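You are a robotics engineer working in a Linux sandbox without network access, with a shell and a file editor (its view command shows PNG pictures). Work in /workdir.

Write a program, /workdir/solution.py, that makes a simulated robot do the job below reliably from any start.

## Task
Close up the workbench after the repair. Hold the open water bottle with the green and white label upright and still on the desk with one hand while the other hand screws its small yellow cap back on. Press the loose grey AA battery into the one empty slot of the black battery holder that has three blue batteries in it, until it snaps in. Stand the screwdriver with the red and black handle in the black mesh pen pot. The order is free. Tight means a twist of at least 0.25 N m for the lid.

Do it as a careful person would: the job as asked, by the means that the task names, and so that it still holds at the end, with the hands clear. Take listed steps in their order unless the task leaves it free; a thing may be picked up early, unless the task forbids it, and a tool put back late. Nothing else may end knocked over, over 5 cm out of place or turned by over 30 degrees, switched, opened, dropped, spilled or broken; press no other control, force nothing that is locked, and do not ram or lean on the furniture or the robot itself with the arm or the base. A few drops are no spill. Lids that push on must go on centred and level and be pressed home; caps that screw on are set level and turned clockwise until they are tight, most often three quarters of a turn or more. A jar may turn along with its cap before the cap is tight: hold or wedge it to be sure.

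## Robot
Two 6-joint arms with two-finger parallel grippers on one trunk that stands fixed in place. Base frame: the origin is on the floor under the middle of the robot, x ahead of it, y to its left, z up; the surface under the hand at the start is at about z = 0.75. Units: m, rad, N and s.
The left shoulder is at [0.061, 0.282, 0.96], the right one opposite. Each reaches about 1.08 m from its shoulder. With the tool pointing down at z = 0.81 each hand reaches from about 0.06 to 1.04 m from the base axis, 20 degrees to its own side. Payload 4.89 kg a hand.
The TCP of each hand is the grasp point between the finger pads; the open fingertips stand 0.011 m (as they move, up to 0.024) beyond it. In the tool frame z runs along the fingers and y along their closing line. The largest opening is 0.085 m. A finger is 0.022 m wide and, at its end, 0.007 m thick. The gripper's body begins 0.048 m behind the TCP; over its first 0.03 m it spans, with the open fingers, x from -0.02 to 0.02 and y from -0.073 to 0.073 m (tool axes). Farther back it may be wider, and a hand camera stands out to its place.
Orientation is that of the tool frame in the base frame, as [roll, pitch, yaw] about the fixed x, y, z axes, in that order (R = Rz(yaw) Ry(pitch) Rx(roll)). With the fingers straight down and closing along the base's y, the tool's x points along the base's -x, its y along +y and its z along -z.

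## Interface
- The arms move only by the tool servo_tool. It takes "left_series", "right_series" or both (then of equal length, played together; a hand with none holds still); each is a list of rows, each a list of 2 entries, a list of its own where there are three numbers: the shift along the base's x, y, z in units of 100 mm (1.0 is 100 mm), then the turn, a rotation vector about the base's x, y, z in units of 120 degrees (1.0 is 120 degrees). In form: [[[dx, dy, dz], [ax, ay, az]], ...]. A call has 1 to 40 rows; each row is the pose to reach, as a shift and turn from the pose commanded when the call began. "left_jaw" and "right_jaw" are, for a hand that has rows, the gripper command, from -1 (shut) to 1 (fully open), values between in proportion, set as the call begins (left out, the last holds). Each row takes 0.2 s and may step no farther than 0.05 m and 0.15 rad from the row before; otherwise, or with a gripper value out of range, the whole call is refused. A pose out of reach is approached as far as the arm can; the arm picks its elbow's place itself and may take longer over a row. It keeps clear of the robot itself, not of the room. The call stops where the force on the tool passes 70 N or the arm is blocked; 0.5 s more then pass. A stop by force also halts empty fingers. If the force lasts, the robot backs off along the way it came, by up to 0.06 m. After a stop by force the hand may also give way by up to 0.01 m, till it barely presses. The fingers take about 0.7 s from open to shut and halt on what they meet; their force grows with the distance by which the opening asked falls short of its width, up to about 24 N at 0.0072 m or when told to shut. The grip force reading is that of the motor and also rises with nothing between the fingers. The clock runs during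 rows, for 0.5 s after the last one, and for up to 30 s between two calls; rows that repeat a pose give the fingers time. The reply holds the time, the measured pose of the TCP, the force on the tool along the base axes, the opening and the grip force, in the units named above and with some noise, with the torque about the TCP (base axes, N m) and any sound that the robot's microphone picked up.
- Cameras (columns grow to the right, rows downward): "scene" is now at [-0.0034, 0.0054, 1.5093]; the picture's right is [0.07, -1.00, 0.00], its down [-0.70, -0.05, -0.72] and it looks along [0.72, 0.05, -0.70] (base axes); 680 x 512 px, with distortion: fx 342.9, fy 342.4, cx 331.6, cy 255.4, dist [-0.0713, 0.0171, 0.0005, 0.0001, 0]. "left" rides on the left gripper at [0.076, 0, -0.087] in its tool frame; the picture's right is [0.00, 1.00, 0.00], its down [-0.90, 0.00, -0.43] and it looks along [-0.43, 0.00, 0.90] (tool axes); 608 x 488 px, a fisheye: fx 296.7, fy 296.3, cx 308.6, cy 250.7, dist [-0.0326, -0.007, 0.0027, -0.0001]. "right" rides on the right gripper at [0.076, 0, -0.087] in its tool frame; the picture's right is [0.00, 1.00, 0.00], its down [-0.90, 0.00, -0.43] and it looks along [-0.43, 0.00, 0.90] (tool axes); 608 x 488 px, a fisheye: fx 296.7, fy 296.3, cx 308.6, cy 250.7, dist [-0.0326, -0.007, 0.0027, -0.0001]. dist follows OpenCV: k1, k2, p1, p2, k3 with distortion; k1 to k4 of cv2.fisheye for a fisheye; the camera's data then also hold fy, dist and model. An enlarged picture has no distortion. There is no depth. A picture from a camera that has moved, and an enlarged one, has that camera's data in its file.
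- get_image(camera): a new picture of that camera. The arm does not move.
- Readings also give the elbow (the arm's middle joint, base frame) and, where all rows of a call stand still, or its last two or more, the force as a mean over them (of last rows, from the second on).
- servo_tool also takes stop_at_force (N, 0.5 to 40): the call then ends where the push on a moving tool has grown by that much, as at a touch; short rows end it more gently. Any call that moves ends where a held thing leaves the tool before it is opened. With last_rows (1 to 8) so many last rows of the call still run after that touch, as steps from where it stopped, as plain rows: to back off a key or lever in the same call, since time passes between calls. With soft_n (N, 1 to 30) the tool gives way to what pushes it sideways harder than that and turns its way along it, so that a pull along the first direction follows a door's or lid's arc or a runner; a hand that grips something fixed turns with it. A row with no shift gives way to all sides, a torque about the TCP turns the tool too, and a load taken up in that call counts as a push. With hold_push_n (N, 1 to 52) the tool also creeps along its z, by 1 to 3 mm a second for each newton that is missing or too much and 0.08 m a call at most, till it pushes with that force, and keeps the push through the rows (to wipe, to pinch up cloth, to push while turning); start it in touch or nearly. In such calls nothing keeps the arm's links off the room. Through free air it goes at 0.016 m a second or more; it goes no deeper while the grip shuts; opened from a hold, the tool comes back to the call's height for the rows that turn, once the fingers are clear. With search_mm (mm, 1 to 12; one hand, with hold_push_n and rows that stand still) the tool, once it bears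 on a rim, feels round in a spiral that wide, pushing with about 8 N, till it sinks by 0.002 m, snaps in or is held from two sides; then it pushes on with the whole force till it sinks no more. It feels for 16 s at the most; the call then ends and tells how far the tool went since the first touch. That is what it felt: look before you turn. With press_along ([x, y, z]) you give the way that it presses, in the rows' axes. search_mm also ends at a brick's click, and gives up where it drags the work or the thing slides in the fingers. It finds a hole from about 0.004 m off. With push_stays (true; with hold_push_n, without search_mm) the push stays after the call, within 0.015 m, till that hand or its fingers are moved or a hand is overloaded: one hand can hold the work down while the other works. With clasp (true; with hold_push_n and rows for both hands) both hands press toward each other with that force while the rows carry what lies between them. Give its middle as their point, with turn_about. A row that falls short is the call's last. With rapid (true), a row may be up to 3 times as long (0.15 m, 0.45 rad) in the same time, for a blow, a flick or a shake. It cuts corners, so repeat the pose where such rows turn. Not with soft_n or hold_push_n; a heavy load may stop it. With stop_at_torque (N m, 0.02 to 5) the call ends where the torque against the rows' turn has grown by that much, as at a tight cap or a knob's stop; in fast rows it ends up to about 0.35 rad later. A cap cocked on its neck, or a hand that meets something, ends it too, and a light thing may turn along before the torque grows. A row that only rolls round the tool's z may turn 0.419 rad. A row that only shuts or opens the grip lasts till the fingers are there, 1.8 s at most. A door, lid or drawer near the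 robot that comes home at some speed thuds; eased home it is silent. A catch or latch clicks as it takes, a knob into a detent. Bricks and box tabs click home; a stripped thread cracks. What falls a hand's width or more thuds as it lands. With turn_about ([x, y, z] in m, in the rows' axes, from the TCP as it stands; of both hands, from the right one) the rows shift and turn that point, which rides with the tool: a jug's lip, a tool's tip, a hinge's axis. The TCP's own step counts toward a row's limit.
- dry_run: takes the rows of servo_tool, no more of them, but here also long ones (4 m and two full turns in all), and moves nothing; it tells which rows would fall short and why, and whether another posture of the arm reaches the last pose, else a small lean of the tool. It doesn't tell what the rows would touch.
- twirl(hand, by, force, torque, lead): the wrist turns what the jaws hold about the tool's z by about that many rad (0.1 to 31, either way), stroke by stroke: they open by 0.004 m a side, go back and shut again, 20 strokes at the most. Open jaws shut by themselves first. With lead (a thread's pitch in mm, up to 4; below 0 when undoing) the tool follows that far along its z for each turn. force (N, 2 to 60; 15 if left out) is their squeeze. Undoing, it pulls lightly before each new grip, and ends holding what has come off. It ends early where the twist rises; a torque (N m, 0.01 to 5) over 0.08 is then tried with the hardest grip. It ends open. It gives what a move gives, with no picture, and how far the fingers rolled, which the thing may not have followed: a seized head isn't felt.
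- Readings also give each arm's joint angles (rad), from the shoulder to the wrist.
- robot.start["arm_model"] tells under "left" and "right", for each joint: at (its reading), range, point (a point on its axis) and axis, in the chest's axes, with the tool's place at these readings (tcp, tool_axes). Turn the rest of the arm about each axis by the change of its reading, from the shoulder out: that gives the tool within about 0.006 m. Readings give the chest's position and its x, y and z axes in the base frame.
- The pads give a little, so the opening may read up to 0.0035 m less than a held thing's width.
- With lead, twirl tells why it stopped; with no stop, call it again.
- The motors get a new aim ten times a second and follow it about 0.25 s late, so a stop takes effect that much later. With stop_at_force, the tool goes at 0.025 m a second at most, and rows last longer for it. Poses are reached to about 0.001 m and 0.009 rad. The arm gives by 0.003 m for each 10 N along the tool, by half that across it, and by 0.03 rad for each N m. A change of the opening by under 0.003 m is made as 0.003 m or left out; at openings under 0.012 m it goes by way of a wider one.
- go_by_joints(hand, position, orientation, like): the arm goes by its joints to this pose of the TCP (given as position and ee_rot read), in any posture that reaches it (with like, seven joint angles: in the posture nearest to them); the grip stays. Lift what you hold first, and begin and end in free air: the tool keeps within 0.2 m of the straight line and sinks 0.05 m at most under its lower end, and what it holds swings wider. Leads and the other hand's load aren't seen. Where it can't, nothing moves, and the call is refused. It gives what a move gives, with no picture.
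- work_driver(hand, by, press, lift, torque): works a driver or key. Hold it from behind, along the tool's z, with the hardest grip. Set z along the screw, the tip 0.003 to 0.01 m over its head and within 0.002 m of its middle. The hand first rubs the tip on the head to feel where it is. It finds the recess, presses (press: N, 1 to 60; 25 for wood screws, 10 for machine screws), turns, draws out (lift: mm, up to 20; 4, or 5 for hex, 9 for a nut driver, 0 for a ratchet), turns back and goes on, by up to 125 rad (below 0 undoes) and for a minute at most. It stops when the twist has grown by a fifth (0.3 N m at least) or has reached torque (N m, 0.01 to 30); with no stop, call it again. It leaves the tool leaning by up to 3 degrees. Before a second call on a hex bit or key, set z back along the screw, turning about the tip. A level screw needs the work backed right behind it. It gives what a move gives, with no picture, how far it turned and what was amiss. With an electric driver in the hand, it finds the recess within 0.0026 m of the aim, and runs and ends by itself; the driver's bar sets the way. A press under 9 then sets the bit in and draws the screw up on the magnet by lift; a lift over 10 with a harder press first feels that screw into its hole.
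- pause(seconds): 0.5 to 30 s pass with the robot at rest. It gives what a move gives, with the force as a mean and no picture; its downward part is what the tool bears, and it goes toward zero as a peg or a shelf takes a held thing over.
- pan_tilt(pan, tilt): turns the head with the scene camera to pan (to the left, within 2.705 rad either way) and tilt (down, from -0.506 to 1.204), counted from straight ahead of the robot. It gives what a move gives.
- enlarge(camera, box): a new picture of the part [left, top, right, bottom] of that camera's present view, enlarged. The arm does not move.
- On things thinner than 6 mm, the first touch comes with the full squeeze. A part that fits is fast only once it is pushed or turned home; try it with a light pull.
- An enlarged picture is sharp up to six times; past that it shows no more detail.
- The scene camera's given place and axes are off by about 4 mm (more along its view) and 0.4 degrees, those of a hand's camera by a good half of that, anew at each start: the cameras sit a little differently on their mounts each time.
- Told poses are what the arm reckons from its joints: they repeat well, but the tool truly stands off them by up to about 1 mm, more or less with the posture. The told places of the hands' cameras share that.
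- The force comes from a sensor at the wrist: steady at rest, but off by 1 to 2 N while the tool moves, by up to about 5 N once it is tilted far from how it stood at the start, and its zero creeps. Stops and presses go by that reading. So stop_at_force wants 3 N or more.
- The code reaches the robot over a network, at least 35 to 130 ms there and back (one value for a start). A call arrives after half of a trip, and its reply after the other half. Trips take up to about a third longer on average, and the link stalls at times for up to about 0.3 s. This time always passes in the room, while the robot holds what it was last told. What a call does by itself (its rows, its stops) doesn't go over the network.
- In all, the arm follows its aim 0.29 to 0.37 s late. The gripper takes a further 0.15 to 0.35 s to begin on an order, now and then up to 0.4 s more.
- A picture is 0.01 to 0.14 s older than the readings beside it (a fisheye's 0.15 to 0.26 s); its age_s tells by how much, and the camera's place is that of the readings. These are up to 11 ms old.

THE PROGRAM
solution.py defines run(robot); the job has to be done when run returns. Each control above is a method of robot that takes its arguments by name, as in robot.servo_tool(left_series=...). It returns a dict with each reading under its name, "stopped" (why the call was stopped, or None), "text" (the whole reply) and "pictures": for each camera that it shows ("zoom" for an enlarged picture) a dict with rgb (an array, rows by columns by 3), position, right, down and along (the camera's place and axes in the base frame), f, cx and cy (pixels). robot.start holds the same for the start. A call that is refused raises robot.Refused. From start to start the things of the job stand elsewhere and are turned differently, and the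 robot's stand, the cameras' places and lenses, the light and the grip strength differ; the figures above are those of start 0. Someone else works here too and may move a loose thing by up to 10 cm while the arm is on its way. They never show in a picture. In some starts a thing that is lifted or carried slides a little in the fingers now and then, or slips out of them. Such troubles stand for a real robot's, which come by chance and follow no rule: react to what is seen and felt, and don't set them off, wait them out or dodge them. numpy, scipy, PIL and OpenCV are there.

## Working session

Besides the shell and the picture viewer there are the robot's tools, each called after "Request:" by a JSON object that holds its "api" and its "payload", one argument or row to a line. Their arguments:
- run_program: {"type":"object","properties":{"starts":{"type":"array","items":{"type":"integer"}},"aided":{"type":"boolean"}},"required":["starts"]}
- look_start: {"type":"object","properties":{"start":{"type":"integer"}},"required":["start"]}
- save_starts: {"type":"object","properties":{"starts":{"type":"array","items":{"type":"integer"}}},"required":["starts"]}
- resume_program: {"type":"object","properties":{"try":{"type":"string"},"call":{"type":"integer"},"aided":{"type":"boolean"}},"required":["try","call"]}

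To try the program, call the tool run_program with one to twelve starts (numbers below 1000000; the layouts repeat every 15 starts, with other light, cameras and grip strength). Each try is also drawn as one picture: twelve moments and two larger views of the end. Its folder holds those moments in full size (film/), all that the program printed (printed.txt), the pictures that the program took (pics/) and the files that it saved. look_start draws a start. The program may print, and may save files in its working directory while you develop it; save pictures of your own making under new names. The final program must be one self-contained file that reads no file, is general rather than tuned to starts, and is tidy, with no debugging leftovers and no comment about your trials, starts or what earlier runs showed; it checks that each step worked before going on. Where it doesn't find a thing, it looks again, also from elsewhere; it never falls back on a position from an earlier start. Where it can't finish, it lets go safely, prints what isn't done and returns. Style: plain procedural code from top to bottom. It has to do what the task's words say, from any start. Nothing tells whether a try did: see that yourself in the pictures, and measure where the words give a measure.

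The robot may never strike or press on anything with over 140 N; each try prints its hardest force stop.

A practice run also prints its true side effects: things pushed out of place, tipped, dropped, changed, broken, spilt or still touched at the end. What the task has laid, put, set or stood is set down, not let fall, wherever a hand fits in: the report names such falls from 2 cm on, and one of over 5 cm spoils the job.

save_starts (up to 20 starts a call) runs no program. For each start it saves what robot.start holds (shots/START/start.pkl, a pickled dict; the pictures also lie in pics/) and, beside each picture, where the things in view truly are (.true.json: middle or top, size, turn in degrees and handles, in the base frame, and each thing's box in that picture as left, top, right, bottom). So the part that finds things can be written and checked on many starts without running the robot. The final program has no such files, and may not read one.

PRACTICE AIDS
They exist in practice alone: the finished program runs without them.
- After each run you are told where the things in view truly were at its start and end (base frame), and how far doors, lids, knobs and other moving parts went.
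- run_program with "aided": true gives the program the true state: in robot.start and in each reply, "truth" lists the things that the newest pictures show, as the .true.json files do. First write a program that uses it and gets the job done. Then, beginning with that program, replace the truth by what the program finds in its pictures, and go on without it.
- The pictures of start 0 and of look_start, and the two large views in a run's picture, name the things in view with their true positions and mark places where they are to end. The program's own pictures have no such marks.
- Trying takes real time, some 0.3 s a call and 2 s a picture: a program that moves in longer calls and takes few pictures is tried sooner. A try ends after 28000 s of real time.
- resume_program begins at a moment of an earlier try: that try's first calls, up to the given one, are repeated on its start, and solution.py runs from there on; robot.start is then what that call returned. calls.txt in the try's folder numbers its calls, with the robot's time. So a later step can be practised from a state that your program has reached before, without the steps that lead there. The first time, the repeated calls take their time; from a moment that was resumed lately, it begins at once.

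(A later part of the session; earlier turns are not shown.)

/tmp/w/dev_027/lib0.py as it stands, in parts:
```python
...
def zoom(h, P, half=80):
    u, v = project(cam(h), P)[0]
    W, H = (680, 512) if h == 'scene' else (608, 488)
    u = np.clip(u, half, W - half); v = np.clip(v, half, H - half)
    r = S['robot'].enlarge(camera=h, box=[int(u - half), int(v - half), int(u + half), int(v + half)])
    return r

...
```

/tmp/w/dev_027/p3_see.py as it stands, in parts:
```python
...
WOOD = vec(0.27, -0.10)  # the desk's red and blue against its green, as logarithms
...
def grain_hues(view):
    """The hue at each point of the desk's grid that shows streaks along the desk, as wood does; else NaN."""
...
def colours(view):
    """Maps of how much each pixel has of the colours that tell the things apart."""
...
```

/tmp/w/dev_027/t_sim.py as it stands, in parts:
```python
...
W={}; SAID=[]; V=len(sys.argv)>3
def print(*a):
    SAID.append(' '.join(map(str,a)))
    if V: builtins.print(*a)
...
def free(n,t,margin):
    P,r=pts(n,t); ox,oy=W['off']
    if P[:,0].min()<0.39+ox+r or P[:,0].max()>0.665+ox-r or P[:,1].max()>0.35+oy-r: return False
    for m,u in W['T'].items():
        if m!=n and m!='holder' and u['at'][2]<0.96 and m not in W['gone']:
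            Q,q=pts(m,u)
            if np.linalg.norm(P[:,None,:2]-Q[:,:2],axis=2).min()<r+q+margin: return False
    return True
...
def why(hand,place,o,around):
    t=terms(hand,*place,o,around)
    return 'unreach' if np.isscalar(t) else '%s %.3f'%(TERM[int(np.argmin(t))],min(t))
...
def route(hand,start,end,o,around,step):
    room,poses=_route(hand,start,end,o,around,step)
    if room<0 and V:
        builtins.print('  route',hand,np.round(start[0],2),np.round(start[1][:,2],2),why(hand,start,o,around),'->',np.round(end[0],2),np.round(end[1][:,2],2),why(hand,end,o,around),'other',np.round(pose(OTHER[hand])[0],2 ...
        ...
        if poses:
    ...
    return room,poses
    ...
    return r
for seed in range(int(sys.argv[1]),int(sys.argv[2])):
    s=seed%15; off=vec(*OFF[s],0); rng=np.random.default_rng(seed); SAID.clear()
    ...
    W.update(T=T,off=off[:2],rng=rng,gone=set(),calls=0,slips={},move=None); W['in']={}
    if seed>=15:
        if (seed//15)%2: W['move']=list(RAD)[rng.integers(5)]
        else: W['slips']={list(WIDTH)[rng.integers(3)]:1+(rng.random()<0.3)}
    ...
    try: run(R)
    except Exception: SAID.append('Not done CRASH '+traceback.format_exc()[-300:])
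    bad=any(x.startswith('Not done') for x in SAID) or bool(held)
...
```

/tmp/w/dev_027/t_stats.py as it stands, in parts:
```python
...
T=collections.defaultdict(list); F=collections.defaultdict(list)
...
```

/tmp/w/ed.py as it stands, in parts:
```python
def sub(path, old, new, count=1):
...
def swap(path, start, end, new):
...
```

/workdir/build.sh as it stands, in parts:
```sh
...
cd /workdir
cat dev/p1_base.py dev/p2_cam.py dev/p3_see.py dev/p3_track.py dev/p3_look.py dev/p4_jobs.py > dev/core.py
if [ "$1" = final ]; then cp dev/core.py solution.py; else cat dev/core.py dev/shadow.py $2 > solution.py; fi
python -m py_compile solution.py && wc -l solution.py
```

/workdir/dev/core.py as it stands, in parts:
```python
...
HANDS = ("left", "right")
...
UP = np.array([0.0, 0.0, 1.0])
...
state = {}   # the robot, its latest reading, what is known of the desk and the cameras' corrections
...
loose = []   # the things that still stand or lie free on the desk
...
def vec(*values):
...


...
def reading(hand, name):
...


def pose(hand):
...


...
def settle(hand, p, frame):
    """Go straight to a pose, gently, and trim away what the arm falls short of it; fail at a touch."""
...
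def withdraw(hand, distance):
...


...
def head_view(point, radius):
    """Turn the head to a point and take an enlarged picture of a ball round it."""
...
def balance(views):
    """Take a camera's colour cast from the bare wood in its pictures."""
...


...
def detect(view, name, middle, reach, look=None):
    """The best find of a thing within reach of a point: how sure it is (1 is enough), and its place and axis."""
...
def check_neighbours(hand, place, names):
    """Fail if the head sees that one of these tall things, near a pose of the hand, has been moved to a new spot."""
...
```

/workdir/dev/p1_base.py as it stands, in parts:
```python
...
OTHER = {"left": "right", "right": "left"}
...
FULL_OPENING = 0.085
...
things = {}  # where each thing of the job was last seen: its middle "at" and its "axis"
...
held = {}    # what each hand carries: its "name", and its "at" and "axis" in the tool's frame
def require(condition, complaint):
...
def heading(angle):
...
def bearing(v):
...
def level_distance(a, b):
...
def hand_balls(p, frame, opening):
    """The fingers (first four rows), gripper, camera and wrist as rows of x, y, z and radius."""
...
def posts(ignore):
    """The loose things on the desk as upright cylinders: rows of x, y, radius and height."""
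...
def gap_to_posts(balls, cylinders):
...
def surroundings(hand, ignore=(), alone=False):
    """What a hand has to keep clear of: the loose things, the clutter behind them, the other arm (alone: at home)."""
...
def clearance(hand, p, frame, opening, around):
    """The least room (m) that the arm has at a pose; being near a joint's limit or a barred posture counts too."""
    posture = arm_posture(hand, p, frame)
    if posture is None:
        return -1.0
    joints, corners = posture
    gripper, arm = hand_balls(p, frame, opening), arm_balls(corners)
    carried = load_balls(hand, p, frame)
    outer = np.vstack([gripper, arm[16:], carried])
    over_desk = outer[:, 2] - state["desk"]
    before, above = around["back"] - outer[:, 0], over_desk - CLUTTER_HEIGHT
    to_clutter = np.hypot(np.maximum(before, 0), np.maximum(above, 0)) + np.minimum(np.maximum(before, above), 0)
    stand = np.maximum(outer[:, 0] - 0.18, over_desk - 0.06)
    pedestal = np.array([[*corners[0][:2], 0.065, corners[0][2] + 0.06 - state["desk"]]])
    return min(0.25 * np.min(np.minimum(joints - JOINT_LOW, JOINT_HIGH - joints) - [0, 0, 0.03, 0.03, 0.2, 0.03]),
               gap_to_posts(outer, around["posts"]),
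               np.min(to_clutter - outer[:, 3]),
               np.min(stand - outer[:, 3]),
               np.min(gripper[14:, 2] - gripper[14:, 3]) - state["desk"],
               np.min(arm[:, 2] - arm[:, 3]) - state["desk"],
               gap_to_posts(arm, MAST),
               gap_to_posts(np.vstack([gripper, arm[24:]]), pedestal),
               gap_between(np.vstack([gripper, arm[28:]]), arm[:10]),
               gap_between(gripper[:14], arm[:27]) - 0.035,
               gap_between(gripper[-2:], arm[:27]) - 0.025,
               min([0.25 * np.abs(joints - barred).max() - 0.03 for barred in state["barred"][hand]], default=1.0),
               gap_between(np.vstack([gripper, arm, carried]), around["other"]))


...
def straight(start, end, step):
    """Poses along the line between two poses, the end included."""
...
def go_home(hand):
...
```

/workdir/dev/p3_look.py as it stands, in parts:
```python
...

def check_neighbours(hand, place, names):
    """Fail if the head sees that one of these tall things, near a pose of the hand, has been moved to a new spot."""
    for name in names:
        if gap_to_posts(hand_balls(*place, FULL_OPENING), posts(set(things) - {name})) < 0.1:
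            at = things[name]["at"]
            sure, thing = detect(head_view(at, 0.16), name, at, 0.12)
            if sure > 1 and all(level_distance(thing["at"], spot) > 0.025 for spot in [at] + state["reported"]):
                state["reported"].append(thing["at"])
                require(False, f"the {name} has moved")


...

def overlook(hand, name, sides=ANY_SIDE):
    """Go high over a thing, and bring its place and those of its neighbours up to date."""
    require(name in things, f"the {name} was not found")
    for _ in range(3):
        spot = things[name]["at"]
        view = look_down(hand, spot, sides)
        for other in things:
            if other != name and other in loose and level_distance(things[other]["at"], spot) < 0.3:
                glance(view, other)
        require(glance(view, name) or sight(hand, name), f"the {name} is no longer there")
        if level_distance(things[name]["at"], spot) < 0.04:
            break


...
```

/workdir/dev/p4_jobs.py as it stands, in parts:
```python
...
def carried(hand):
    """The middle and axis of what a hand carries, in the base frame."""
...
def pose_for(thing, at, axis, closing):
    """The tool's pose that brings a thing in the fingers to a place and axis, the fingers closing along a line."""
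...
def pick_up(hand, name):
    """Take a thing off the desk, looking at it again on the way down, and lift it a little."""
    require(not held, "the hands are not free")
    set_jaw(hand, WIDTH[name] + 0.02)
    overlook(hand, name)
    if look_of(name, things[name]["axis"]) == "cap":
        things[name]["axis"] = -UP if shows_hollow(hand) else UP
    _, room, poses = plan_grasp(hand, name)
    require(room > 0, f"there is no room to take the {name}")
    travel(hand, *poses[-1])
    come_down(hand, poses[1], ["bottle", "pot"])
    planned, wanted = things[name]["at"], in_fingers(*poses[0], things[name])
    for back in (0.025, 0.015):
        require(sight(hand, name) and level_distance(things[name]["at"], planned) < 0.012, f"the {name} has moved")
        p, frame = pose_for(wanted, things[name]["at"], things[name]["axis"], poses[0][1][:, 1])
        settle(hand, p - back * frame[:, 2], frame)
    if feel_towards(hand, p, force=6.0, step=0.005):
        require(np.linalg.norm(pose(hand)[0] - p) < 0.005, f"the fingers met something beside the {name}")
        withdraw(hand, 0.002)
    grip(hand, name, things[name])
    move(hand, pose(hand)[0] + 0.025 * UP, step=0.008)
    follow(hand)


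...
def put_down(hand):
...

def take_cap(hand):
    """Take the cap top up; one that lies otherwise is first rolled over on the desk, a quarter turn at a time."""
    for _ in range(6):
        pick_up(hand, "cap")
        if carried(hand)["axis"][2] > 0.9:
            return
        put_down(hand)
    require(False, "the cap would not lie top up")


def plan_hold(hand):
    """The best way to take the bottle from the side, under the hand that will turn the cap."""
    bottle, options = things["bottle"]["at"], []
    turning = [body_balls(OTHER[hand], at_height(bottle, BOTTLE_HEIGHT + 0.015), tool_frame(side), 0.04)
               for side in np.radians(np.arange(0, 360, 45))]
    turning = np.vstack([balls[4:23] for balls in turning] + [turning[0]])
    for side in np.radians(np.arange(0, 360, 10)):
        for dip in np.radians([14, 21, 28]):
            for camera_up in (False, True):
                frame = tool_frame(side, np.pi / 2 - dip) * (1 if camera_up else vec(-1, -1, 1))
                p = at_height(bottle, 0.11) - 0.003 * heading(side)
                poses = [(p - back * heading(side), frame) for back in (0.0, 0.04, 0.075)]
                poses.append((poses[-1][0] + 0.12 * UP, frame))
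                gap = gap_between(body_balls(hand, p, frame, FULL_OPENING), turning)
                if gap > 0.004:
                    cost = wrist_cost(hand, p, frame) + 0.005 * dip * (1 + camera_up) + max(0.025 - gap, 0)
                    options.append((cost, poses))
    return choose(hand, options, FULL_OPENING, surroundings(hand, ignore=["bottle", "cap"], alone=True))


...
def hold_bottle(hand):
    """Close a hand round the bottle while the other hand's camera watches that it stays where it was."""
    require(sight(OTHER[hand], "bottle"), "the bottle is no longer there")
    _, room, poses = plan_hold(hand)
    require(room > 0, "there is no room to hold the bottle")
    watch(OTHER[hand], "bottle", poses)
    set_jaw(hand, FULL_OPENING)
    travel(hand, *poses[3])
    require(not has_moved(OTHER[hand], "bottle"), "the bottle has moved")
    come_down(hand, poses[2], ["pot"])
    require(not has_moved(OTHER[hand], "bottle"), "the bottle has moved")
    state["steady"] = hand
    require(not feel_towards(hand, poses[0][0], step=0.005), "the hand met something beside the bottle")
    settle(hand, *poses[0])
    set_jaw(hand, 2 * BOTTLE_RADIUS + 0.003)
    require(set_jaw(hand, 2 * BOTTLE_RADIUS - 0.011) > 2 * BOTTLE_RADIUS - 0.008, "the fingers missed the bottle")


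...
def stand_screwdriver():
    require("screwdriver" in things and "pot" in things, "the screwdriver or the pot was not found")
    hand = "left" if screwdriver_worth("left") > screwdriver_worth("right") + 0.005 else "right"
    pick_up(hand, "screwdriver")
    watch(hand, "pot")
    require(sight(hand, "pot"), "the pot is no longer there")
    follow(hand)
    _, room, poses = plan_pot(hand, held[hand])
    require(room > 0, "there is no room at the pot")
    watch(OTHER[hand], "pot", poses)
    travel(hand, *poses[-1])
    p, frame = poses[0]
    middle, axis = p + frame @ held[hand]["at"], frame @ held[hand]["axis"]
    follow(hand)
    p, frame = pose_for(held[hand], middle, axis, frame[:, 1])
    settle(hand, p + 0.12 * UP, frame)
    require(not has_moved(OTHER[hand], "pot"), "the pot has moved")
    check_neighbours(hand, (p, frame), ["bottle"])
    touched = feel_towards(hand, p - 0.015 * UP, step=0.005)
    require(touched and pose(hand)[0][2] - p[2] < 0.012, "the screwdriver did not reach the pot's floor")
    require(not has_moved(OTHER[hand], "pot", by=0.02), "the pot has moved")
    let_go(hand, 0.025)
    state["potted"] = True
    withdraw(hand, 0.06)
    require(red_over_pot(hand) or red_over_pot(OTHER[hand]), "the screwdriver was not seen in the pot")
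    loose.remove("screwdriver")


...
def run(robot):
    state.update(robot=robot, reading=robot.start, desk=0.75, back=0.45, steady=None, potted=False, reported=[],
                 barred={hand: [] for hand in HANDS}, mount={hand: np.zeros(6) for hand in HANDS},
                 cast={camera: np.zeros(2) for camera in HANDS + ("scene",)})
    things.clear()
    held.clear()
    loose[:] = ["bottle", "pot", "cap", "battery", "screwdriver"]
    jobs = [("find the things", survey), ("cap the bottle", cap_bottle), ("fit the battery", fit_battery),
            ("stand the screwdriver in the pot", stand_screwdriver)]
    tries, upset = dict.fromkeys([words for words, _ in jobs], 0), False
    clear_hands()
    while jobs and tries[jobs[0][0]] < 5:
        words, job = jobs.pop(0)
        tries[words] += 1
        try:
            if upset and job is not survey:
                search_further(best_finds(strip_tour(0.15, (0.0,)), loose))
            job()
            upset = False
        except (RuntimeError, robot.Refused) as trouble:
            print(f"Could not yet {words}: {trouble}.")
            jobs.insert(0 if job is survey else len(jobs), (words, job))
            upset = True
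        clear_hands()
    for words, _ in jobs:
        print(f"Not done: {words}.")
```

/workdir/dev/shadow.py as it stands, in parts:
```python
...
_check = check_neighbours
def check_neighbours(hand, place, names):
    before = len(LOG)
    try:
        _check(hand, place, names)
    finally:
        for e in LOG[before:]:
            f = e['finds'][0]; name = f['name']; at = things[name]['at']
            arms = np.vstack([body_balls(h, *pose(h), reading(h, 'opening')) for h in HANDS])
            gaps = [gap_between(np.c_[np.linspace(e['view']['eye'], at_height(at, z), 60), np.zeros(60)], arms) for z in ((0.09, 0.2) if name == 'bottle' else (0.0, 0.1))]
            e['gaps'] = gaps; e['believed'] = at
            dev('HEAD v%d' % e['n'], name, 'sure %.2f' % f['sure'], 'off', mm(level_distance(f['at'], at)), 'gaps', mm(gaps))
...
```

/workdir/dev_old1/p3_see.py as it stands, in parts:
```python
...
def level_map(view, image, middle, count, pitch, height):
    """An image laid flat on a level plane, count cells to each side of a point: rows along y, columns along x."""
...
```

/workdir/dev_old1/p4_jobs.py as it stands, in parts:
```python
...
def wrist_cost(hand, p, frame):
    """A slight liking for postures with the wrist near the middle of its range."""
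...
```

```bash
cat /tmp/bash_jobs.1000/416b6a149e9e/stdout
```

```text
1621 solution.py
2 222 [-4. -3. -3. -1.  5.  9.]
414
37 L7 FAIL 46s EVENT slip cap [ 0.499 -0.047] [-0. -0. -1.] | C: the cap slipped out <cap_bottle>set_cap_on>follow. | C: the cap would not lie top up <cap_bottle>take_cap. | Not done: C.
60 L0 FAIL 4s EVENT slip cap [ 0.613 -0.014] [-0. -0. -1.] | C: the cap slipped out <cap_bottle>set_cap_on>follow. | C: there is no room to take the cap <cap_bottle>take_cap>pick_up. | Not done: C.
97 L7 FAIL 42s EVENT slip cap [ 0.531 -0.013] [-0. -0. -1.] | C: the cap slipped out <cap_bottle>set_cap_on>follow. | C: the cap would not lie top up <cap_bottle>take_cap. | Not done: C.
157 L7 FAIL 45s EVENT slip cap [0.523 0.027] [-0. -0. -1.] | C: the cap slipped out <cap_bottle>set_cap_on>follow. | C: the cap would not lie top up <cap_bottle>take_cap. | Not done: C.
275 L5 FAIL 4s EVENT slip cap [0.613 0.018] [1.  0.2 0. ] | C: the cap slipped out <cap_bottle>set_cap_on>follow. | C: there is no room to take the cap <cap_bottle>take_cap>pick_up. | Not done: C.
277 L7 FAIL 45s EVENT slip cap [0.579 0.008] [-0. -0. -1.] | C: the cap slipped out <cap_bottle>set_cap_on>follow. | EVENT slip cap [0.613 0.056] [-0. -0. -1.] | C: the cap would not lie top up <cap_bottle>take_cap. | Not done: C.
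     69 S: the screwdriver slipped out 
     65 B: the battery slipped out 
     60 C: the cap slipped out 
      4 S: there is no room at the pot 
      4 C: the cap would not lie top up 
      2 C: there is no room to take the cap 
      1 C: the cap is no longer there 
      1 B: the battery is no longer there 
```

```bash
cd /workdir && python dev/t_sim.py 37 38 vvv 2>&1 | grep -v "look_down\|watch\|plan_hold\|plan_turning" | cut -c1-220 | sed -n 1,34p
```

```text
  choose plan_grasp left 108 ['posts 0.039', 'posts 0.067', 'stand 0.100', 'camFore 0.111'] [ 0.31 -0.06  0.78] [ 0.  0. -1.]
EVENT slip cap [ 0.499 -0.047] [-0. -0. -1.]
Could not yet cap the bottle: the cap slipped out <cap_bottle>set_cap_on>follow.
  choose plan_grasp left 42 ['posts 0.012', 'clutter 0.023', 'clutter 0.023', 'posts 0.055'] [0.37 0.21 0.77] [ 0.   -0.87 -0.5 ]
  choose plan_rest left 688 ['posts 0.024', 'posts 0.015', 'posts 0.036', 'posts 0.056', 'posts 0.074', 'mast 0.021', 'camFore 0.028'] [0.28 0.05 0.77] [ 0.    0.87 -0.5 ]
  laid battery [0.28 0.07 0.76] [-0.  1.  0.]
  choose plan_grasp left 42 ['posts 0.015', 'posts 0.036', 'posts 0.060', 'posts 0.078'] [0.28 0.07 0.78] [ 0.  0. -1.]
  choose plan_grasp left 50 ['clutter 0.038', 'mast 0.049', 'mast 0.067', 'mast 0.083'] [ 0.33 -0.2   0.78] [ 0.  0. -1.]
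  choose plan_pot left 144 ['deskA 0.004', 'deskA -0.011', 'clutter 0.007', 'deskA 0.014', 'clutter 0.007'] [ 0.36 -0.46  0.88] [ 0.33 -0.92 -0.21]
  choose plan_grasp right 50 ['clutter 0.034', 'clutter 0.035', 'clutter 0.066', 'clutter 0.114'] [ 0.34 -0.2   0.78] [-0.26 -0.   -0.97]
  choose plan_pot right 144 ['clutter 0.033', 'clutter 0.033', 'clutter 0.033', 'clutter 0.047', 'clutter 0.056'] [ 0.38 -0.45  0.88] [ 0.28  0.85 -0.44]
  choose plan_grasp right 50 ['clutter 0.034', 'clutter 0.035', 'clutter 0.066', 'clutter 0.114'] [ 0.34 -0.2   0.78] [-0.26 -0.   -0.97]
  choose plan_pot right 144 ['clutter 0.033', 'clutter 0.033', 'clutter 0.033', 'clutter 0.047', 'clutter 0.056'] [ 0.38 -0.45  0.88] [ 0.28  0.85 -0.44]
  choose plan_grasp left 90 ['clutter 0.007', 'mast 0.024', 'mast 0.019', 'mast 0.018'] [ 0.3  -0.11  0.77] [-0.13  0.75 -0.64]
  choose plan_rest left 1760 ['clutter 0.009', 'posts 0.003', 'stand 0.017', 'fingerFore 0.021', 'fingerFore 0.021', 'mast 0.030', 'camFore 0.030'] [ 0.34 -0.04  0.77] [ 0.    0.77 -0.64]
  laid cap [ 0.34 -0.03  0.76] [-0. -0. -1.]
  choose plan_grasp left 90 ['camFore 0.016', 'mast 0.017', 'camFore 0.019', 'camFore 0.016'] [ 0.33 -0.04  0.77] [ 0.13  0.75 -0.64]
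  choose plan_rest left 1760 ['clutter 0.009', 'posts 0.003', 'stand 0.017', 'fingerFore 0.021', 'fingerFore 0.021', 'mast 0.030', 'camFore 0.030'] [ 0.34 -0.04  0.77] [ 0.    0.77 -0.64]
  laid cap [ 0.34 -0.03  0.76] [-0. -0. -1.]
  choose plan_grasp left 90 ['camFore 0.016', 'mast 0.017', 'camFore 0.019', 'camFore 0.016'] [ 0.33 -0.04  0.77] [ 0.13  0.75 -0.64]
  choose plan_rest left 1760 ['clutter 0.009', 'posts 0.003', 'stand 0.017', 'fingerFore 0.021', 'fingerFore 0.021', 'mast 0.030', 'camFore 0.030'] [ 0.34 -0.04  0.77] [ 0.    0.77 -0.64]
  laid cap [ 0.34 -0.03  0.76] [-0. -0. -1.]
  choose plan_grasp left 90 ['camFore 0.016', 'mast 0.017', 'camFore 0.019', 'camFore 0.016'] [ 0.33 -0.04  0.77] [ 0.13  0.75 -0.64]
  choose plan_rest left 1760 ['clutter 0.009', 'posts 0.003', 'stand 0.017', 'fingerFore 0.021', 'fingerFore 0.021', 'mast 0.030', 'camFore 0.030'] [ 0.34 -0.04  0.77] [ 0.    0.77 -0.64]
  laid cap [ 0.34 -0.03  0.76] [-0. -0. -1.]
  choose plan_grasp left 90 ['camFore 0.016', 'mast 0.017', 'camFore 0.019', 'camFore 0.016'] [ 0.33 -0.04  0.77] [ 0.13  0.75 -0.64]
  choose plan_rest left 1760 ['clutter 0.009', 'posts 0.003', 'stand 0.017', 'fingerFore 0.021', 'fingerFore 0.021', 'mast 0.030', 'camFore 0.030'] [ 0.34 -0.04  0.77] [ 0.    0.77 -0.64]
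  laid cap [ 0.34 -0.03  0.76] [-0. -0. -1.]
  choose plan_grasp left 90 ['camFore 0.016', 'mast 0.017', 'camFore 0.019', 'camFore 0.016'] [ 0.33 -0.04  0.77] [ 0.13  0.75 -0.64]
  choose plan_rest left 1760 ['clutter 0.009', 'posts 0.003', 'stand 0.017', 'fingerFore 0.021', 'fingerFore 0.021', 'mast 0.030', 'camFore 0.030'] [ 0.34 -0.04  0.77] [ 0.    0.77 -0.64]
  laid cap [ 0.34 -0.03  0.76] [-0. -0. -1.]
Could not yet cap the bottle: the cap would not lie top up <cap_bottle>take_cap.
  choose plan_grasp left 90 ['camFore 0.016', 'mast 0.017', 'camFore 0.019', 'camFore 0.016'] [ 0.33 -0.04  0.77] [ 0.13  0.75 -0.64]
  choose plan_rest left 1760 ['clutter 0.009', 'posts 0.003', 'stand 0.017', 'fingerFore 0.021', 'fingerFore 0.021', 'mast 0.030', 'camFore 0.030'] [ 0.34 -0.04  0.77] [ 0.    0.77 -0.64]
```

```bash
cd /workdir && cat > /tmp/w/dbg.py <<'E'
import sys,collections
sys.argv=['x','37','38']
s=open('/workdir/dev/t_sim.py').read()
a=s.index('for seed in range')
exec(s[:a])
_pr=plan_rest
def plan_rest(hand):
    global choose
    if held[hand]['name']!='cap': return _pr(hand)
    old=choose
    def ch(h,options,o,around):
        rows=[]
        for cost,poses in options:
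            if abs((poses[0][1]@held[hand]['axis'])[2])<0.5:
                r=[clearance(h,*x,o,around) for x in poses]; rows.append((min(r),poses))
        rows.sort(key=lambda r:-r[0])
        for r,poses in rows[:7]: builtins.print(round(r,3),np.round(poses[0][0],2),np.round(poses[0][1][:,2],2),[why(h,x,o,around) for x in poses])
        sys.exit()
    choose=ch
    _pr(hand)
exec(s[a:].replace('except Exception','except ZeroDivisionError'))
E
python /tmp/w/dbg.py
```

```text
Traceback (most recent call last):
  File "/tmp/w/dbg.py", line 21, in <module>
    exec(s[a:].replace('except Exception','except ZeroDivisionError'))
    ~~~~^^^^^^^^^^^^^^^^^^^^^^^^^^^^^^^^^^^^^^^^^^^^^^^^^^^^^^^^^^^^^^
  File "<string>", line 1
    i)); R.start[h+'_opening']=0.085; R.start[h+'_grip_force']=0
     ^
SyntaxError: unmatched ')'
```

```bash
cd /workdir && sed -i "s/^a=s.index/AA=s.index/; s/exec(s\[:a\])/SS=s; exec(SS[:AA])/; s/exec(s\[a:\]/exec(SS[AA:]/" /tmp/w/dbg.py && python /tmp/w/dbg.py
```

```text
-0.004 [0.4  0.02 0.78] [ 0.    0.64 -0.77] ['clutter -0.004', 'clutter -0.004', 'clutter -0.004', 'clutter -0.004', 'clutter 0.046', 'clutter -0.004', 'clutter 0.009']
-0.004 [0.4  0.12 0.78] [ 0.    0.64 -0.77] ['clutter -0.004', 'clutter -0.004', 'clutter -0.004', 'clutter -0.004', 'clutter 0.046', 'clutter -0.004', 'clutter 0.009']
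-0.004 [0.4  0.16 0.78] [ 0.    0.64 -0.77] ['clutter -0.004', 'clutter -0.004', 'clutter -0.004', 'clutter -0.004', 'clutter 0.046', 'clutter -0.004', 'clutter 0.009']
-0.004 [0.4  0.19 0.78] [-0.   -0.64 -0.77] ['clutter -0.004', 'clutter -0.004', 'clutter -0.004', 'clutter -0.004', 'camFore 0.004', 'clutter -0.004', 'clutter 0.009']
-0.004 [0.4  0.19 0.78] [ 0.    0.64 -0.77] ['clutter -0.004', 'clutter -0.004', 'clutter -0.004', 'clutter -0.004', 'clutter 0.046', 'clutter -0.004', 'clutter 0.009']
-0.005 [0.4  0.23 0.78] [-0.   -0.64 -0.77] ['clutter -0.004', 'camFore -0.005', 'clutter -0.004', 'clutter -0.004', 'camFore -0.001', 'clutter -0.004', 'clutter 0.009']
-0.006 [0.4  0.09 0.78] [ 0.    0.64 -0.77] ['clutter -0.004', 'posts -0.006', 'clutter -0.004', 'clutter -0.004', 'clutter 0.046', 'clutter -0.004', 'clutter 0.009']
```

```bash
cd /workdir && python - <<'E'
import sys; sys.path.insert(0,'/tmp/w')
from ed import *
sub('p1_base.py','arm[:27]) - 0.025','arm[:27]) - 0.02')
swap('p4_jobs.py','def take_cap','def plan_hold','''def take_cap(hand):
    """Take the cap top up. One that lies otherwise is first rolled over on the desk, by whichever hand can do it."""
    taker = hand
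    for _ in range(8):
        pick_up(taker, "cap")
        before = carried(taker)["axis"][2]
        if before > 0.9 and taker == hand:
            return
        put_down(taker)
        after = things["cap"]["axis"][2]
        if after < before + 0.5 or after > 0.9 and taker != hand:
            go_home(taker)
            taker = OTHER[taker]
    require(False, "the cap would not lie top up")


''')
E
./build.sh; for s in 37 97 157 277 60 275; do python dev/t_sim.py $s $((s+1)) | cut -c1-330; done
```

```text
1627 solution.py
37 L7 ok 8s EVENT slip cap [ 0.499 -0.047] [-0. -0. -1.] | C: the cap slipped out <cap_bottle>set_cap_on>follow.
97 L7 ok 8s EVENT slip cap [ 0.531 -0.013] [-0. -0. -1.] | C: the cap slipped out <cap_bottle>set_cap_on>follow.
157 L7 ok 9s EVENT slip cap [0.523 0.027] [-0. -0. -1.] | C: the cap slipped out <cap_bottle>set_cap_on>follow.
277 L7 ok 9s EVENT slip cap [0.579 0.008] [-0. -0. -1.] | C: the cap slipped out <cap_bottle>set_cap_on>follow. | EVENT slip cap [0.613 0.056] [-0. -0. -1.]
60 L0 FAIL 4s EVENT slip cap [ 0.613 -0.014] [-0. -0. -1.] | C: the cap slipped out <cap_bottle>set_cap_on>follow. | C: there is no room to take the cap <cap_bottle>take_cap>pick_up. | Not done: C.
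275 L5 FAIL 4s EVENT slip cap [0.613 0.018] [1.  0.2 0. ] | C: the cap slipped out <cap_bottle>set_cap_on>follow. | C: there is no room to take the cap <cap_bottle>take_cap>pick_up. | Not done: C.
```

```bash
cd /workdir && cat dev/core.py > solution.py && cat >> solution.py <<'E'

def run(robot):
    state.update(robot=robot, reading=robot.start, desk=0.75, back=0.662, potted=False, reported=[], barred={h: [] for h in HANDS},
                 mount={hand: np.zeros(6) for hand in HANDS}, cast={camera: np.zeros(2) for camera in HANDS + ("scene",)})
    robot.start["pictures"] = dict(robot.start.get("pictures") or {}, **robot.get_image(camera="scene")["pictures"])
    loose[:] = ["bottle", "pot", "cap"]
    things.update(pot={"at": vec(0.589, -0.075, 0.8), "axis": UP}, bottle={"at": vec(0.572, 0.132, 0.95), "axis": UP})
    p, frame = pose("right"); print(p)
    balance([head_view(vec(0.49, -0.3, 0.75), 0.22)])
    try:
        check_neighbours("right", (p - 0.04 * UP, frame), ["bottle", "pot"]); print("head: nothing")
    except RuntimeError as e:
        print("head:", e, state["reported"])
    try:
        settle("right", p - 0.055 * UP, frame); print("arrived")
    except RuntimeError as e:
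        print(e, pose("right")[0], reading("right", "force"))
    withdraw("right", 0.1)
E
```

```text
(no output)
```

Request:
{"api": "resume_program", "payload": {
  "try": "027_start105",
  "call": 34
}}

```text
start 105: the program ran to its end; ended at 118 s after 9 calls; force stops 0; side effects: none; picture: runs/032_start105/film.png
truly, at the start (base frame, m): water bottle middle [0.572, 0.132, 0.856], turned -77.0 degrees; cross-head screwdriver middle [0.52, -0.352, 0.759], turned 107.0 degrees; pen pot middle [0.589, -0.075, 0.799], turned -18.0 degrees; AA battery middle [0.57, 0.23, 0.757], turned -90.0 degrees; adapter cord middle [0.655, 0.234, 0.752]; jumper wire middle [0.715, 0.491, 0.83]; jumper wire middle [0.707, 0.507, 0.833]; barrel plug middle [0.681, 0.441, 0.758], turned -178.0 degrees; near flywheel middle [0.725, 0.574, 0.9], turned to -0.0 degrees (shut 0.0, open 360.0); lid middle [0.51, -0.01, 0.756], turned -90.0 degrees; hot glue stick middle [0.768, 0.312, 0.763], turned -16.0 degrees; hot glue stick middle [0.771, 0.323, 0.763], turned -16.0 degrees
truly, at the end (base frame, m): water bottle middle [0.572, 0.132, 0.856], turned -77.0 degrees; cross-head screwdriver middle [0.52, -0.352, 0.759], turned 107.0 degrees; pen pot middle [0.513, -0.078, 0.799], turned -19.0 degrees; lid middle [0.51, -0.01, 0.756], turned -90.0 degrees; 9 volt adapter middle [0.722, 0.045, 0.776], turned -90.0 degrees; AA battery middle [0.57, 0.23, 0.757], turned -90.0 degrees; target box middle [0.783, -0.12, 0.851], turned -90.0 degrees; adapter cord middle [0.655, 0.234, 0.752]; near flywheel middle [0.725, 0.574, 0.9], turned to -0.0 degrees (shut 0.0, open 360.0); glue gun middle [0.825, 0.145, 0.771], turned -78.0 degrees;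 jumper wire middle [0.707, 0.507, 0.833]; test button middle [0.716, -0.335, 0.771], slid to -0.0 (shut 0.0, open 0.002); jumper wire middle [0.715, 0.491, 0.83]; battery tester middle [0.725, -0.335, 0.767], turned -90.0 degrees; tester needle middle [0.75, -0.326, 0.772], turned to 0.0 degrees (shut 0.0, open 84.0); launcher turret middle [0.778, 0.683, 0.974], turned to 0.0 degrees (shut 0.0, open 30.0)
truly, parts that move: near flywheel turns from 0 (shut) to 360 (open) degrees: -0 at the start, -0 to -0 on the way, -0 at the end; launcher turret turns from 0 (shut) to 30 (open) degrees: 0 at the start, 0 to 0 on the way, 0 at the end; test button slides from 0 (shut) to 2 (open) mm: -0 at the start, -0 to -0 on the way, -0 at the end; tester needle turns from 0 (shut) to 84 (open) degrees: 0 at the start, 0 to 0 on the way, 0 at the end
[ 0.5096 -0.0094  0.8554]
head: nothing
the right hand was stopped: stopped in row 4 (right hand): the force on the tool changed by as much as was asked; the commanded pose now lies on the row's line, as far along as the tool got [ 0.5097 -0.0088  0.8298] [0.3 0.4 1.3]
```

```bash
cd /workdir && ls runs/032_start105/pics; python - <<'E'
import cv2,glob,numpy as np
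fs=sorted(glob.glob('runs/032_start105/pics/*zoom.png'))
cv2.imwrite('/tmp/w/a.png',np.hstack([cv2.resize(cv2.imread(f),(420,420)) for f in fs]))
E
```

```text
046_zoom.json
046_zoom.png
047_scene.json
047_scene.png
049_zoom.json
049_zoom.png
051_zoom.json
051_zoom.png
053_zoom.json
053_zoom.png
```

View /tmp/w/a.png

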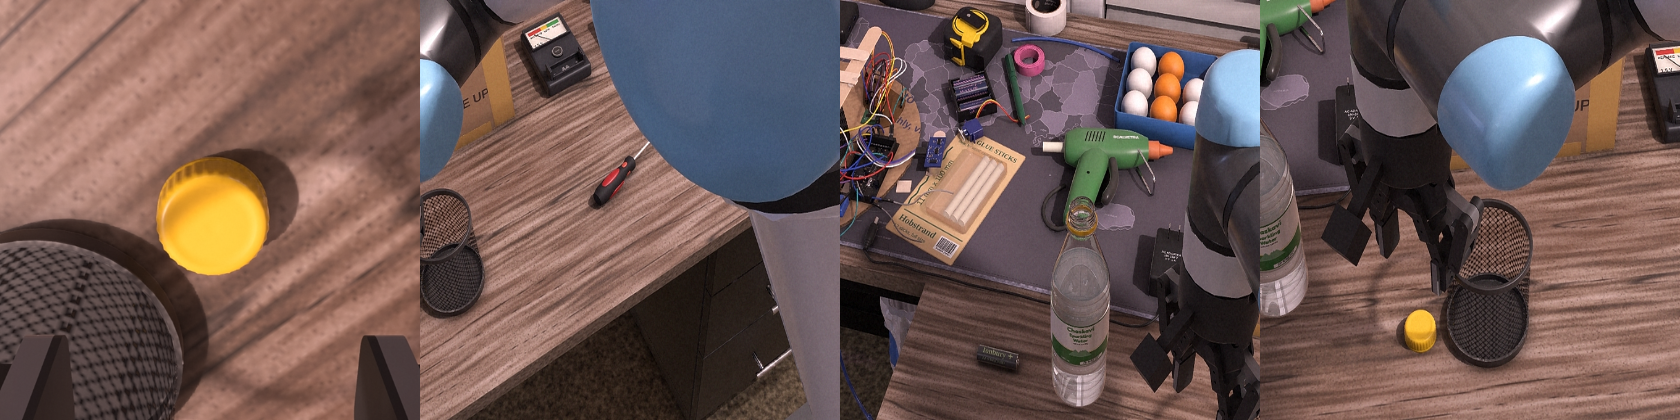

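```bash
cd /workdir && python - <<'E'
import sys,json,cv2,numpy as np
sys.path.insert(0,'dev')
import core as c
def load(f):
    j = json.load(open(f))
    return dict(rgb=cv2.imread(f[:-4] + 'png')[:, :, ::-1].copy(), camera='scene', eye=np.array(j['position']),
                axes=np.column_stack([j['right'], j['down'], j['along']]), f=j['f'], centre=c.vec(j['cx'], j['cy']))
c.state.update(desk=0.75,back=0.662,cast={'scene':np.zeros(2)}); c.loose[:]=['cap']
r='runs/032_start105/pics/'
c.balance([load(r+'049_zoom.json')]); print(c.state['cast'])
print(c.detect(load(r+'053_zoom.json'),'pot',c.vec(0.589,-0.075,0.8),0.12))
print(c.detect(load(r+'051_zoom.json'),'bottle',c.vec(0.572,0.132,0.95),0.12))
E
```

```text
{'scene': array([ 0.00061963, -0.00208885])}
(0.87081179022789, {'at': array([ 0.5089, -0.0801,  0.8   ]), 'axis': array([0., 0., 1.])})
(3.376932607756721, {'at': array([0.5684, 0.1279, 0.95  ]), 'axis': array([0., 0., 1.])})
```

```bash
cd /workdir && python - <<'E'
import sys; sys.path.insert(0,'/tmp/w')
from ed import *
swap('p3_look.py','def check_neighbours','def overlook','''def check_neighbours(hand, place):
    """Fail if the head sees that a tall thing near a pose of the hand has been moved; it reports each spot once."""
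    for name in ("bottle", "pot"):
        if gap_to_posts(hand_balls(*place, FULL_OPENING), posts(set(things) - {name})) < 0.1:
            at = things[name]["at"]
            sure, thing = detect(head_view(at, 0.16), name, at, 0.12)
            if sure > 0.75 and all(level_distance(thing["at"], spot) > 0.025 for spot in [at] + state["reported"]):
                state["reported"].append(thing["at"])
                require(False, f"the {name} seems to have been moved")


def come_down(hand, place):
    """Lower the hand to a pose stage by stage, making sure that nothing tall has come into its way."""
    for stage in straight(pose(hand), place, 0.06):
        check_neighbours(hand, place)
        settle(hand, *stage)
    check_neighbours(hand, place)


''')
sub('p4_jobs.py','come_down(hand, poses[1], ["bottle", "pot"])','come_down(hand, poses[1])')
sub('p4_jobs.py','come_down(hand, poses[2], ["pot"])','come_down(hand, poses[2])')
sub('p4_jobs.py','check_neighbours(hand, (p, frame), ["bottle"])','check_neighbours(hand, (p, frame))')
sub('shadow.py','def check_neighbours(hand, place, names)','def check_neighbours(hand, place)')
sub('shadow.py','_check(hand, place, names)','_check(hand, place)')
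E
./build.sh; awk 'length>120{print FILENAME":"FNR": "$0}' dev/p1_base.py dev/p2_cam.py dev/p3_see.py dev/p3_track.py dev/p3_look.py dev/p4_jobs.py
```

```text
1627 solution.py
dev/p3_see.py:150:         found.append((peak, middle + pitch * vec(column - cells, row - cells, 0), angles[fits[:, row, column].argmax()]))
dev/p3_look.py:15:             options.append((wrist_cost(hand, p, frame) + 0.002 * (1 - facing @ frame[:, 0]) + 0.3 * aside, [(p, frame)]))
dev/p3_look.py:36:     wood = np.sum([np.linalg.norm(grain_hues(view) - WOOD, axis=2) < 0.1 for view in views], axis=0) / np.maximum(seen, 1)
dev/p3_look.py:176:     _, coming = route(other, pose(other), (busy or [pose(other)])[-1], FULL_OPENING, surroundings(other, alone=True), 0.05)
dev/p3_look.py:187:             options.append((wrist_cost(hand, p, frame) + 0.03 * level_distance(eye, target) + 0.6 * hidden, [(p, frame)]))
dev/p4_jobs.py:30:     return min((pose_for(thing, at, axis, sign * np.cross(UP, axis)) for sign in (1, -1)), key=lambda place: place[1][2, 2])
dev/p4_jobs.py:93:     return [(side, lean, roll, cost + 0.08 * abs(roll)) for side, lean, cost in ways for roll in (0, 0.2, -0.2, 0.35, -0.35)]
dev/p4_jobs.py:108:     """The best grasp; for a thing that lies right at the clutter, one that reaches as little over its edge as it can."""
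dev/p4_jobs.py:465:     red = [level_map(view, colours(view)["red"], middle, 55, 0.001, height) for height in np.arange(0.085, 0.125, 0.004)]
```

```bash
cd /workdir && python - <<'E'
import sys; sys.path.insert(0,'/tmp/w')
from ed import *
sub('p3_see.py','''        found.append((peak, middle + pitch * vec(column - cells, row - cells, 0), angles[fits[:, row, column].argmax()]))
''','''        at = middle + pitch * vec(column - cells, row - cells, 0)
        found.append((peak, at, angles[fits[:, row, column].argmax()]))
''')
sub('p3_look.py','''            options.append((wrist_cost(hand, p, frame) + 0.002 * (1 - facing @ frame[:, 0]) + 0.3 * aside, [(p, frame)]))
''','''            cost = wrist_cost(hand, p, frame) + 0.002 * (1 - facing @ frame[:, 0]) + 0.3 * aside
            options.append((cost, [(p, frame)]))
''')
sub('p3_look.py','''    wood = np.sum([np.linalg.norm(grain_hues(view) - WOOD, axis=2) < 0.1 for view in views], axis=0) / np.maximum(seen, 1)
''','''    wooden = np.sum([np.linalg.norm(grain_hues(view) - WOOD, axis=2) < 0.1 for view in views], axis=0)
    wood = wooden / np.maximum(seen, 1)
''')
sub('p3_look.py','''    _, coming = route(other, pose(other), (busy or [pose(other)])[-1], FULL_OPENING, surroundings(other, alone=True), 0.05)
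''','''    first = busy[-1] if busy else pose(other)
    _, coming = route(other, pose(other), first, FULL_OPENING, surroundings(other, alone=True), 0.05)
''')
sub('p3_look.py','''            options.append((wrist_cost(hand, p, frame) + 0.03 * level_distance(eye, target) + 0.6 * hidden, [(p, frame)]))
''','''            cost = wrist_cost(hand, p, frame) + 0.03 * level_distance(eye, target) + 0.6 * hidden
            options.append((cost, [(p, frame)]))
''')
sub('p4_jobs.py','''    return min((pose_for(thing, at, axis, sign * np.cross(UP, axis)) for sign in (1, -1)), key=lambda place: place[1][2, 2])
''','''    both = [pose_for(thing, at, axis, sign * np.cross(UP, axis)) for sign in (1, -1)]
    return min(both, key=lambda place: place[1][2, 2])
''')
sub('p4_jobs.py','''    return [(side, lean, roll, cost + 0.08 * abs(roll)) for side, lean, cost in ways for roll in (0, 0.2, -0.2, 0.35, -0.35)]
''','''    return [(side, lean, roll, cost + 0.08 * abs(roll))
            for side, lean, cost in ways for roll in (0, 0.2, -0.2, 0.35, -0.35)]
''')
sub('p4_jobs.py','''The best grasp; for a thing that lies right at the clutter, one that reaches as little over its edge as it can.''','''The best grasp; for a thing right at the clutter, one that reaches as little over its edge as it can.''')
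sub('p4_jobs.py','''    red = [level_map(view, colours(view)["red"], middle, 55, 0.001, height) for height in np.arange(0.085, 0.125, 0.004)]
''','''    red = [level_map(view, colours(view)["red"], middle, 55, 0.001, height)
           for height in np.arange(0.085, 0.125, 0.004)]
''')
sub('p4_jobs.py','except (RuntimeError, robot.Refused)','except (RuntimeError, ValueError, robot.Refused)')
sub('t_sim.py','''    if seed>=15:
''','''    if seed>=1000:
        W['off']=off[:2]=vec(rng.choice([0,-.05,-.1,-.15,-.2]),rng.choice([0,-.05,-.1,0.05]))
        T['holder']['at']=vec(0.9217,0.3727,0.76)+off
        W['gone']={'battery','cap','bottle','pot','screwdriver'}
        BOX={'battery':(.57,.57,.23,.23),'cap':(.51,.51,-.01,-.01),'bottle':(.44,.63,-.12,.31),'pot':(.43,.62,-.5,-.05),'screwdriver':(.41,.61,-.4,-.1)}
        if seed%2: BOX.update(battery=(.43,.6,0.1,.3),cap=(.43,.6,-.15,.15))
        for n,b in BOX.items():
            while True:
                t={'at':vec(rng.uniform(*b[:2]),rng.uniform(*b[2:]),T[n]['at'][2])+off,'axis':heading(rng.uniform(0,6.3)) if n=='screwdriver' or n=='battery' and seed%2 else T[n]['axis']}
                if free(n,t,0.035): break
            T[n]=t; W['gone'].discard(n)
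        V and builtins.print(off,{n:(np.round(t['at'][:2]-off[:2],3),round(np.degrees(bearing(t['axis'])))) for n,t in T.items()})
    elif seed>=15:
''')
E
./build.sh; /tmp/w/simall.sh 1000 1300
```

```text
1635 solution.py
299
1129 L4 FAIL 9s C: there is no room to hold the bottle <cap_bottle>hold_bottle. | Not done: C.
     18 S: there is no room at the pot 
      1 S: the left hand has no clear way 
      1 C: there is no room to hold the bottle 
```

```bash
cd /workdir && python dev/t_sim.py 1129 1130 v 2>&1 | cut -c1-420 | head -8; cat /tmp/w/s1 /tmp/w/s2 | grep "no room at the pot" | cut -c1-120 | head -4; s=$(cat /tmp/w/s1 /tmp/w/s2 | grep "no room at the pot" | head -1 | cut -d' ' -f1); python dev/t_sim.py $s $((s+1)) vv 2>&1 | cut -c1-330 | grep -v "look_down\|watch\|hold\|turning"
```

```text
[-0.2  -0.05  0.  ] {'battery': (array([0.555, 0.204]), -53), 'cap': (array([ 0.577, -0.057]), 0), 'bottle': (array([0.595, 0.103]), 0), 'pot': (array([ 0.503, -0.176]), 0), 'screwdriver': (array([ 0.586, -0.364]), 75), 'holder': (array([0.922, 0.373]), 122)}
  choose plan_hold left 101 ['stand 0.005', 'stand 0.006', 'stand -0.001', 'joint 0.021'] [0.39 0.05 0.86] [ 0.83 -0.3  -0.47]
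  choose plan_hold right 106 ['posts 0.002', 'posts 0.006', 'stand -0.001', 'fingerFore 0.043'] [0.39 0.05 0.86] [ 0.83  0.3  -0.47]
  choose plan_hold left 101 ['stand 0.005', 'stand 0.006', 'stand -0.001', 'joint 0.021'] [0.39 0.05 0.86] [ 0.83 -0.3  -0.47]
Could not yet cap the bottle: there is no room to hold the bottle <cap_bottle>hold_bottle.
  laid cap [0.28 0.04 0.76] [0. 0. 1.]
  choose plan_grasp left 50 ['mast -0.007', 'mast -0.017', 'mast -0.022', 'mast -0.018'] [ 0.36 -0.46  0.78] [ 0.33 -0.09 -0.94]
  choose plan_pot left 22 ['joint -0.155', 'joint -0.156', 'joint -0.147', 'joint -0.191', 'clutter -0.138'] [ 0.33 -0.19  0.86] [-0.24 -0.77  0.59]
1031 L11 ok 4s S: there is no room at the pot <stand_screwdriver.
1062 L12 ok 3s S: there is no room at the pot <stand_screwdriver.
1099 L4 ok 4s S: there is no room at the pot <stand_screwdriver.
1105 L10 ok 4s S: there is no room at the pot <stand_screwdriver.
  choose plan_grasp left 42 ['clutter 0.026', 'camFore 0.026', 'camFore 0.026', 'camFore 0.026'] [0.39 0.12 0.78] [ 0.21  0.45 -0.87]
  laid battery [0.34 0.14 0.76] [ 0. -1.  0.]
  choose plan_grasp left 50 ['stand 0.002', 'stand 0.016', 'other 0.031', 'other 0.051'] [ 0.22 -0.25  0.78] [ 0.  0. -1.]
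  choose plan_pot left 144 ['stand -0.033', 'stand -0.033', 'mast -0.024', 'stand -0.048', 'mast -0.031'] [ 0.29 -0.53  0.88] [ 0.34 -0.92 -0.2 ]
  choose plan_grasp right 50 ['stand 0.024', 'posts 0.033', 'posts 0.066', 'camFore 0.089'] [ 0.23 -0.24  0.78] [-0.36 -0.22 -0.91]
  choose plan_pot right 10 ['deskG -0.090', 'deskG -0.105', 'clutter -0.054', 'deskG -0.121', 'clutter -0.054'] [ 0.3  -0.56  0.86] [-0.5   0.61  0.61]
  choose plan_grasp right 50 ['stand 0.024', 'posts 0.033', 'posts 0.066', 'camFore 0.089'] [ 0.23 -0.24  0.78] [-0.36 -0.22 -0.91]
  choose plan_pot right 10 ['deskG -0.090', 'deskG -0.105', 'clutter -0.054', 'deskG -0.121', 'clutter -0.054'] [ 0.3  -0.56  0.86] [-0.5   0.61  0.61]
Could not yet stand the screwdriver in the pot: there is no room at the pot <stand_screwdriver.
  choose plan_rest right 968 ['clutter 0.027', 'clutter 0.027', 'clutter 0.027', 'clutter 0.027', 'clutter 0.075', 'clutter 0.027', 'clutter 0.044'] [ 0.37 -0.65  0.78] [-0.   -0.42 -0.91]
  laid screwdriver [ 0.37 -0.61  0.76] [0. 1. 0.]
  choose plan_grasp left 50 ['unreach', 'unreach', 'unreach', 'unreach'] [ 0.37 -0.67  0.78] [ 0.    0.64 -0.77]
  choose plan_grasp left 50 ['unreach', 'unreach', 'unreach', 'unreach'] [ 0.37 -0.67  0.78] [ 0.    0.64 -0.77]
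  choose plan_grasp left 50 ['unreach', 'unreach', 'unreach', 'unreach'] [ 0.37 -0.67  0.78] [ 0.    0.64 -0.77]
  choose plan_pot left 144 ['mast 0.018', 'posts 0.018', 'mast 0.015', 'mast 0.021', 'other -0.001'] [ 0.28 -0.54  0.89] [-0.26 -0.56 -0.78]
  choose plan_grasp right 50 ['clutter 0.027', 'clutter 0.027', 'clutter 0.027', 'clutter 0.075'] [ 0.37 -0.67  0.78] [ 0.    0.64 -0.77]
  choose plan_grasp right 50 ['clutter 0.027', 'clutter 0.027', 'clutter 0.027', 'clutter 0.075'] [ 0.37 -0.67  0.78] [ 0.    0.64 -0.77]
1031 L11 ok 4s S: there is no room at the pot <stand_screwdriver.
```

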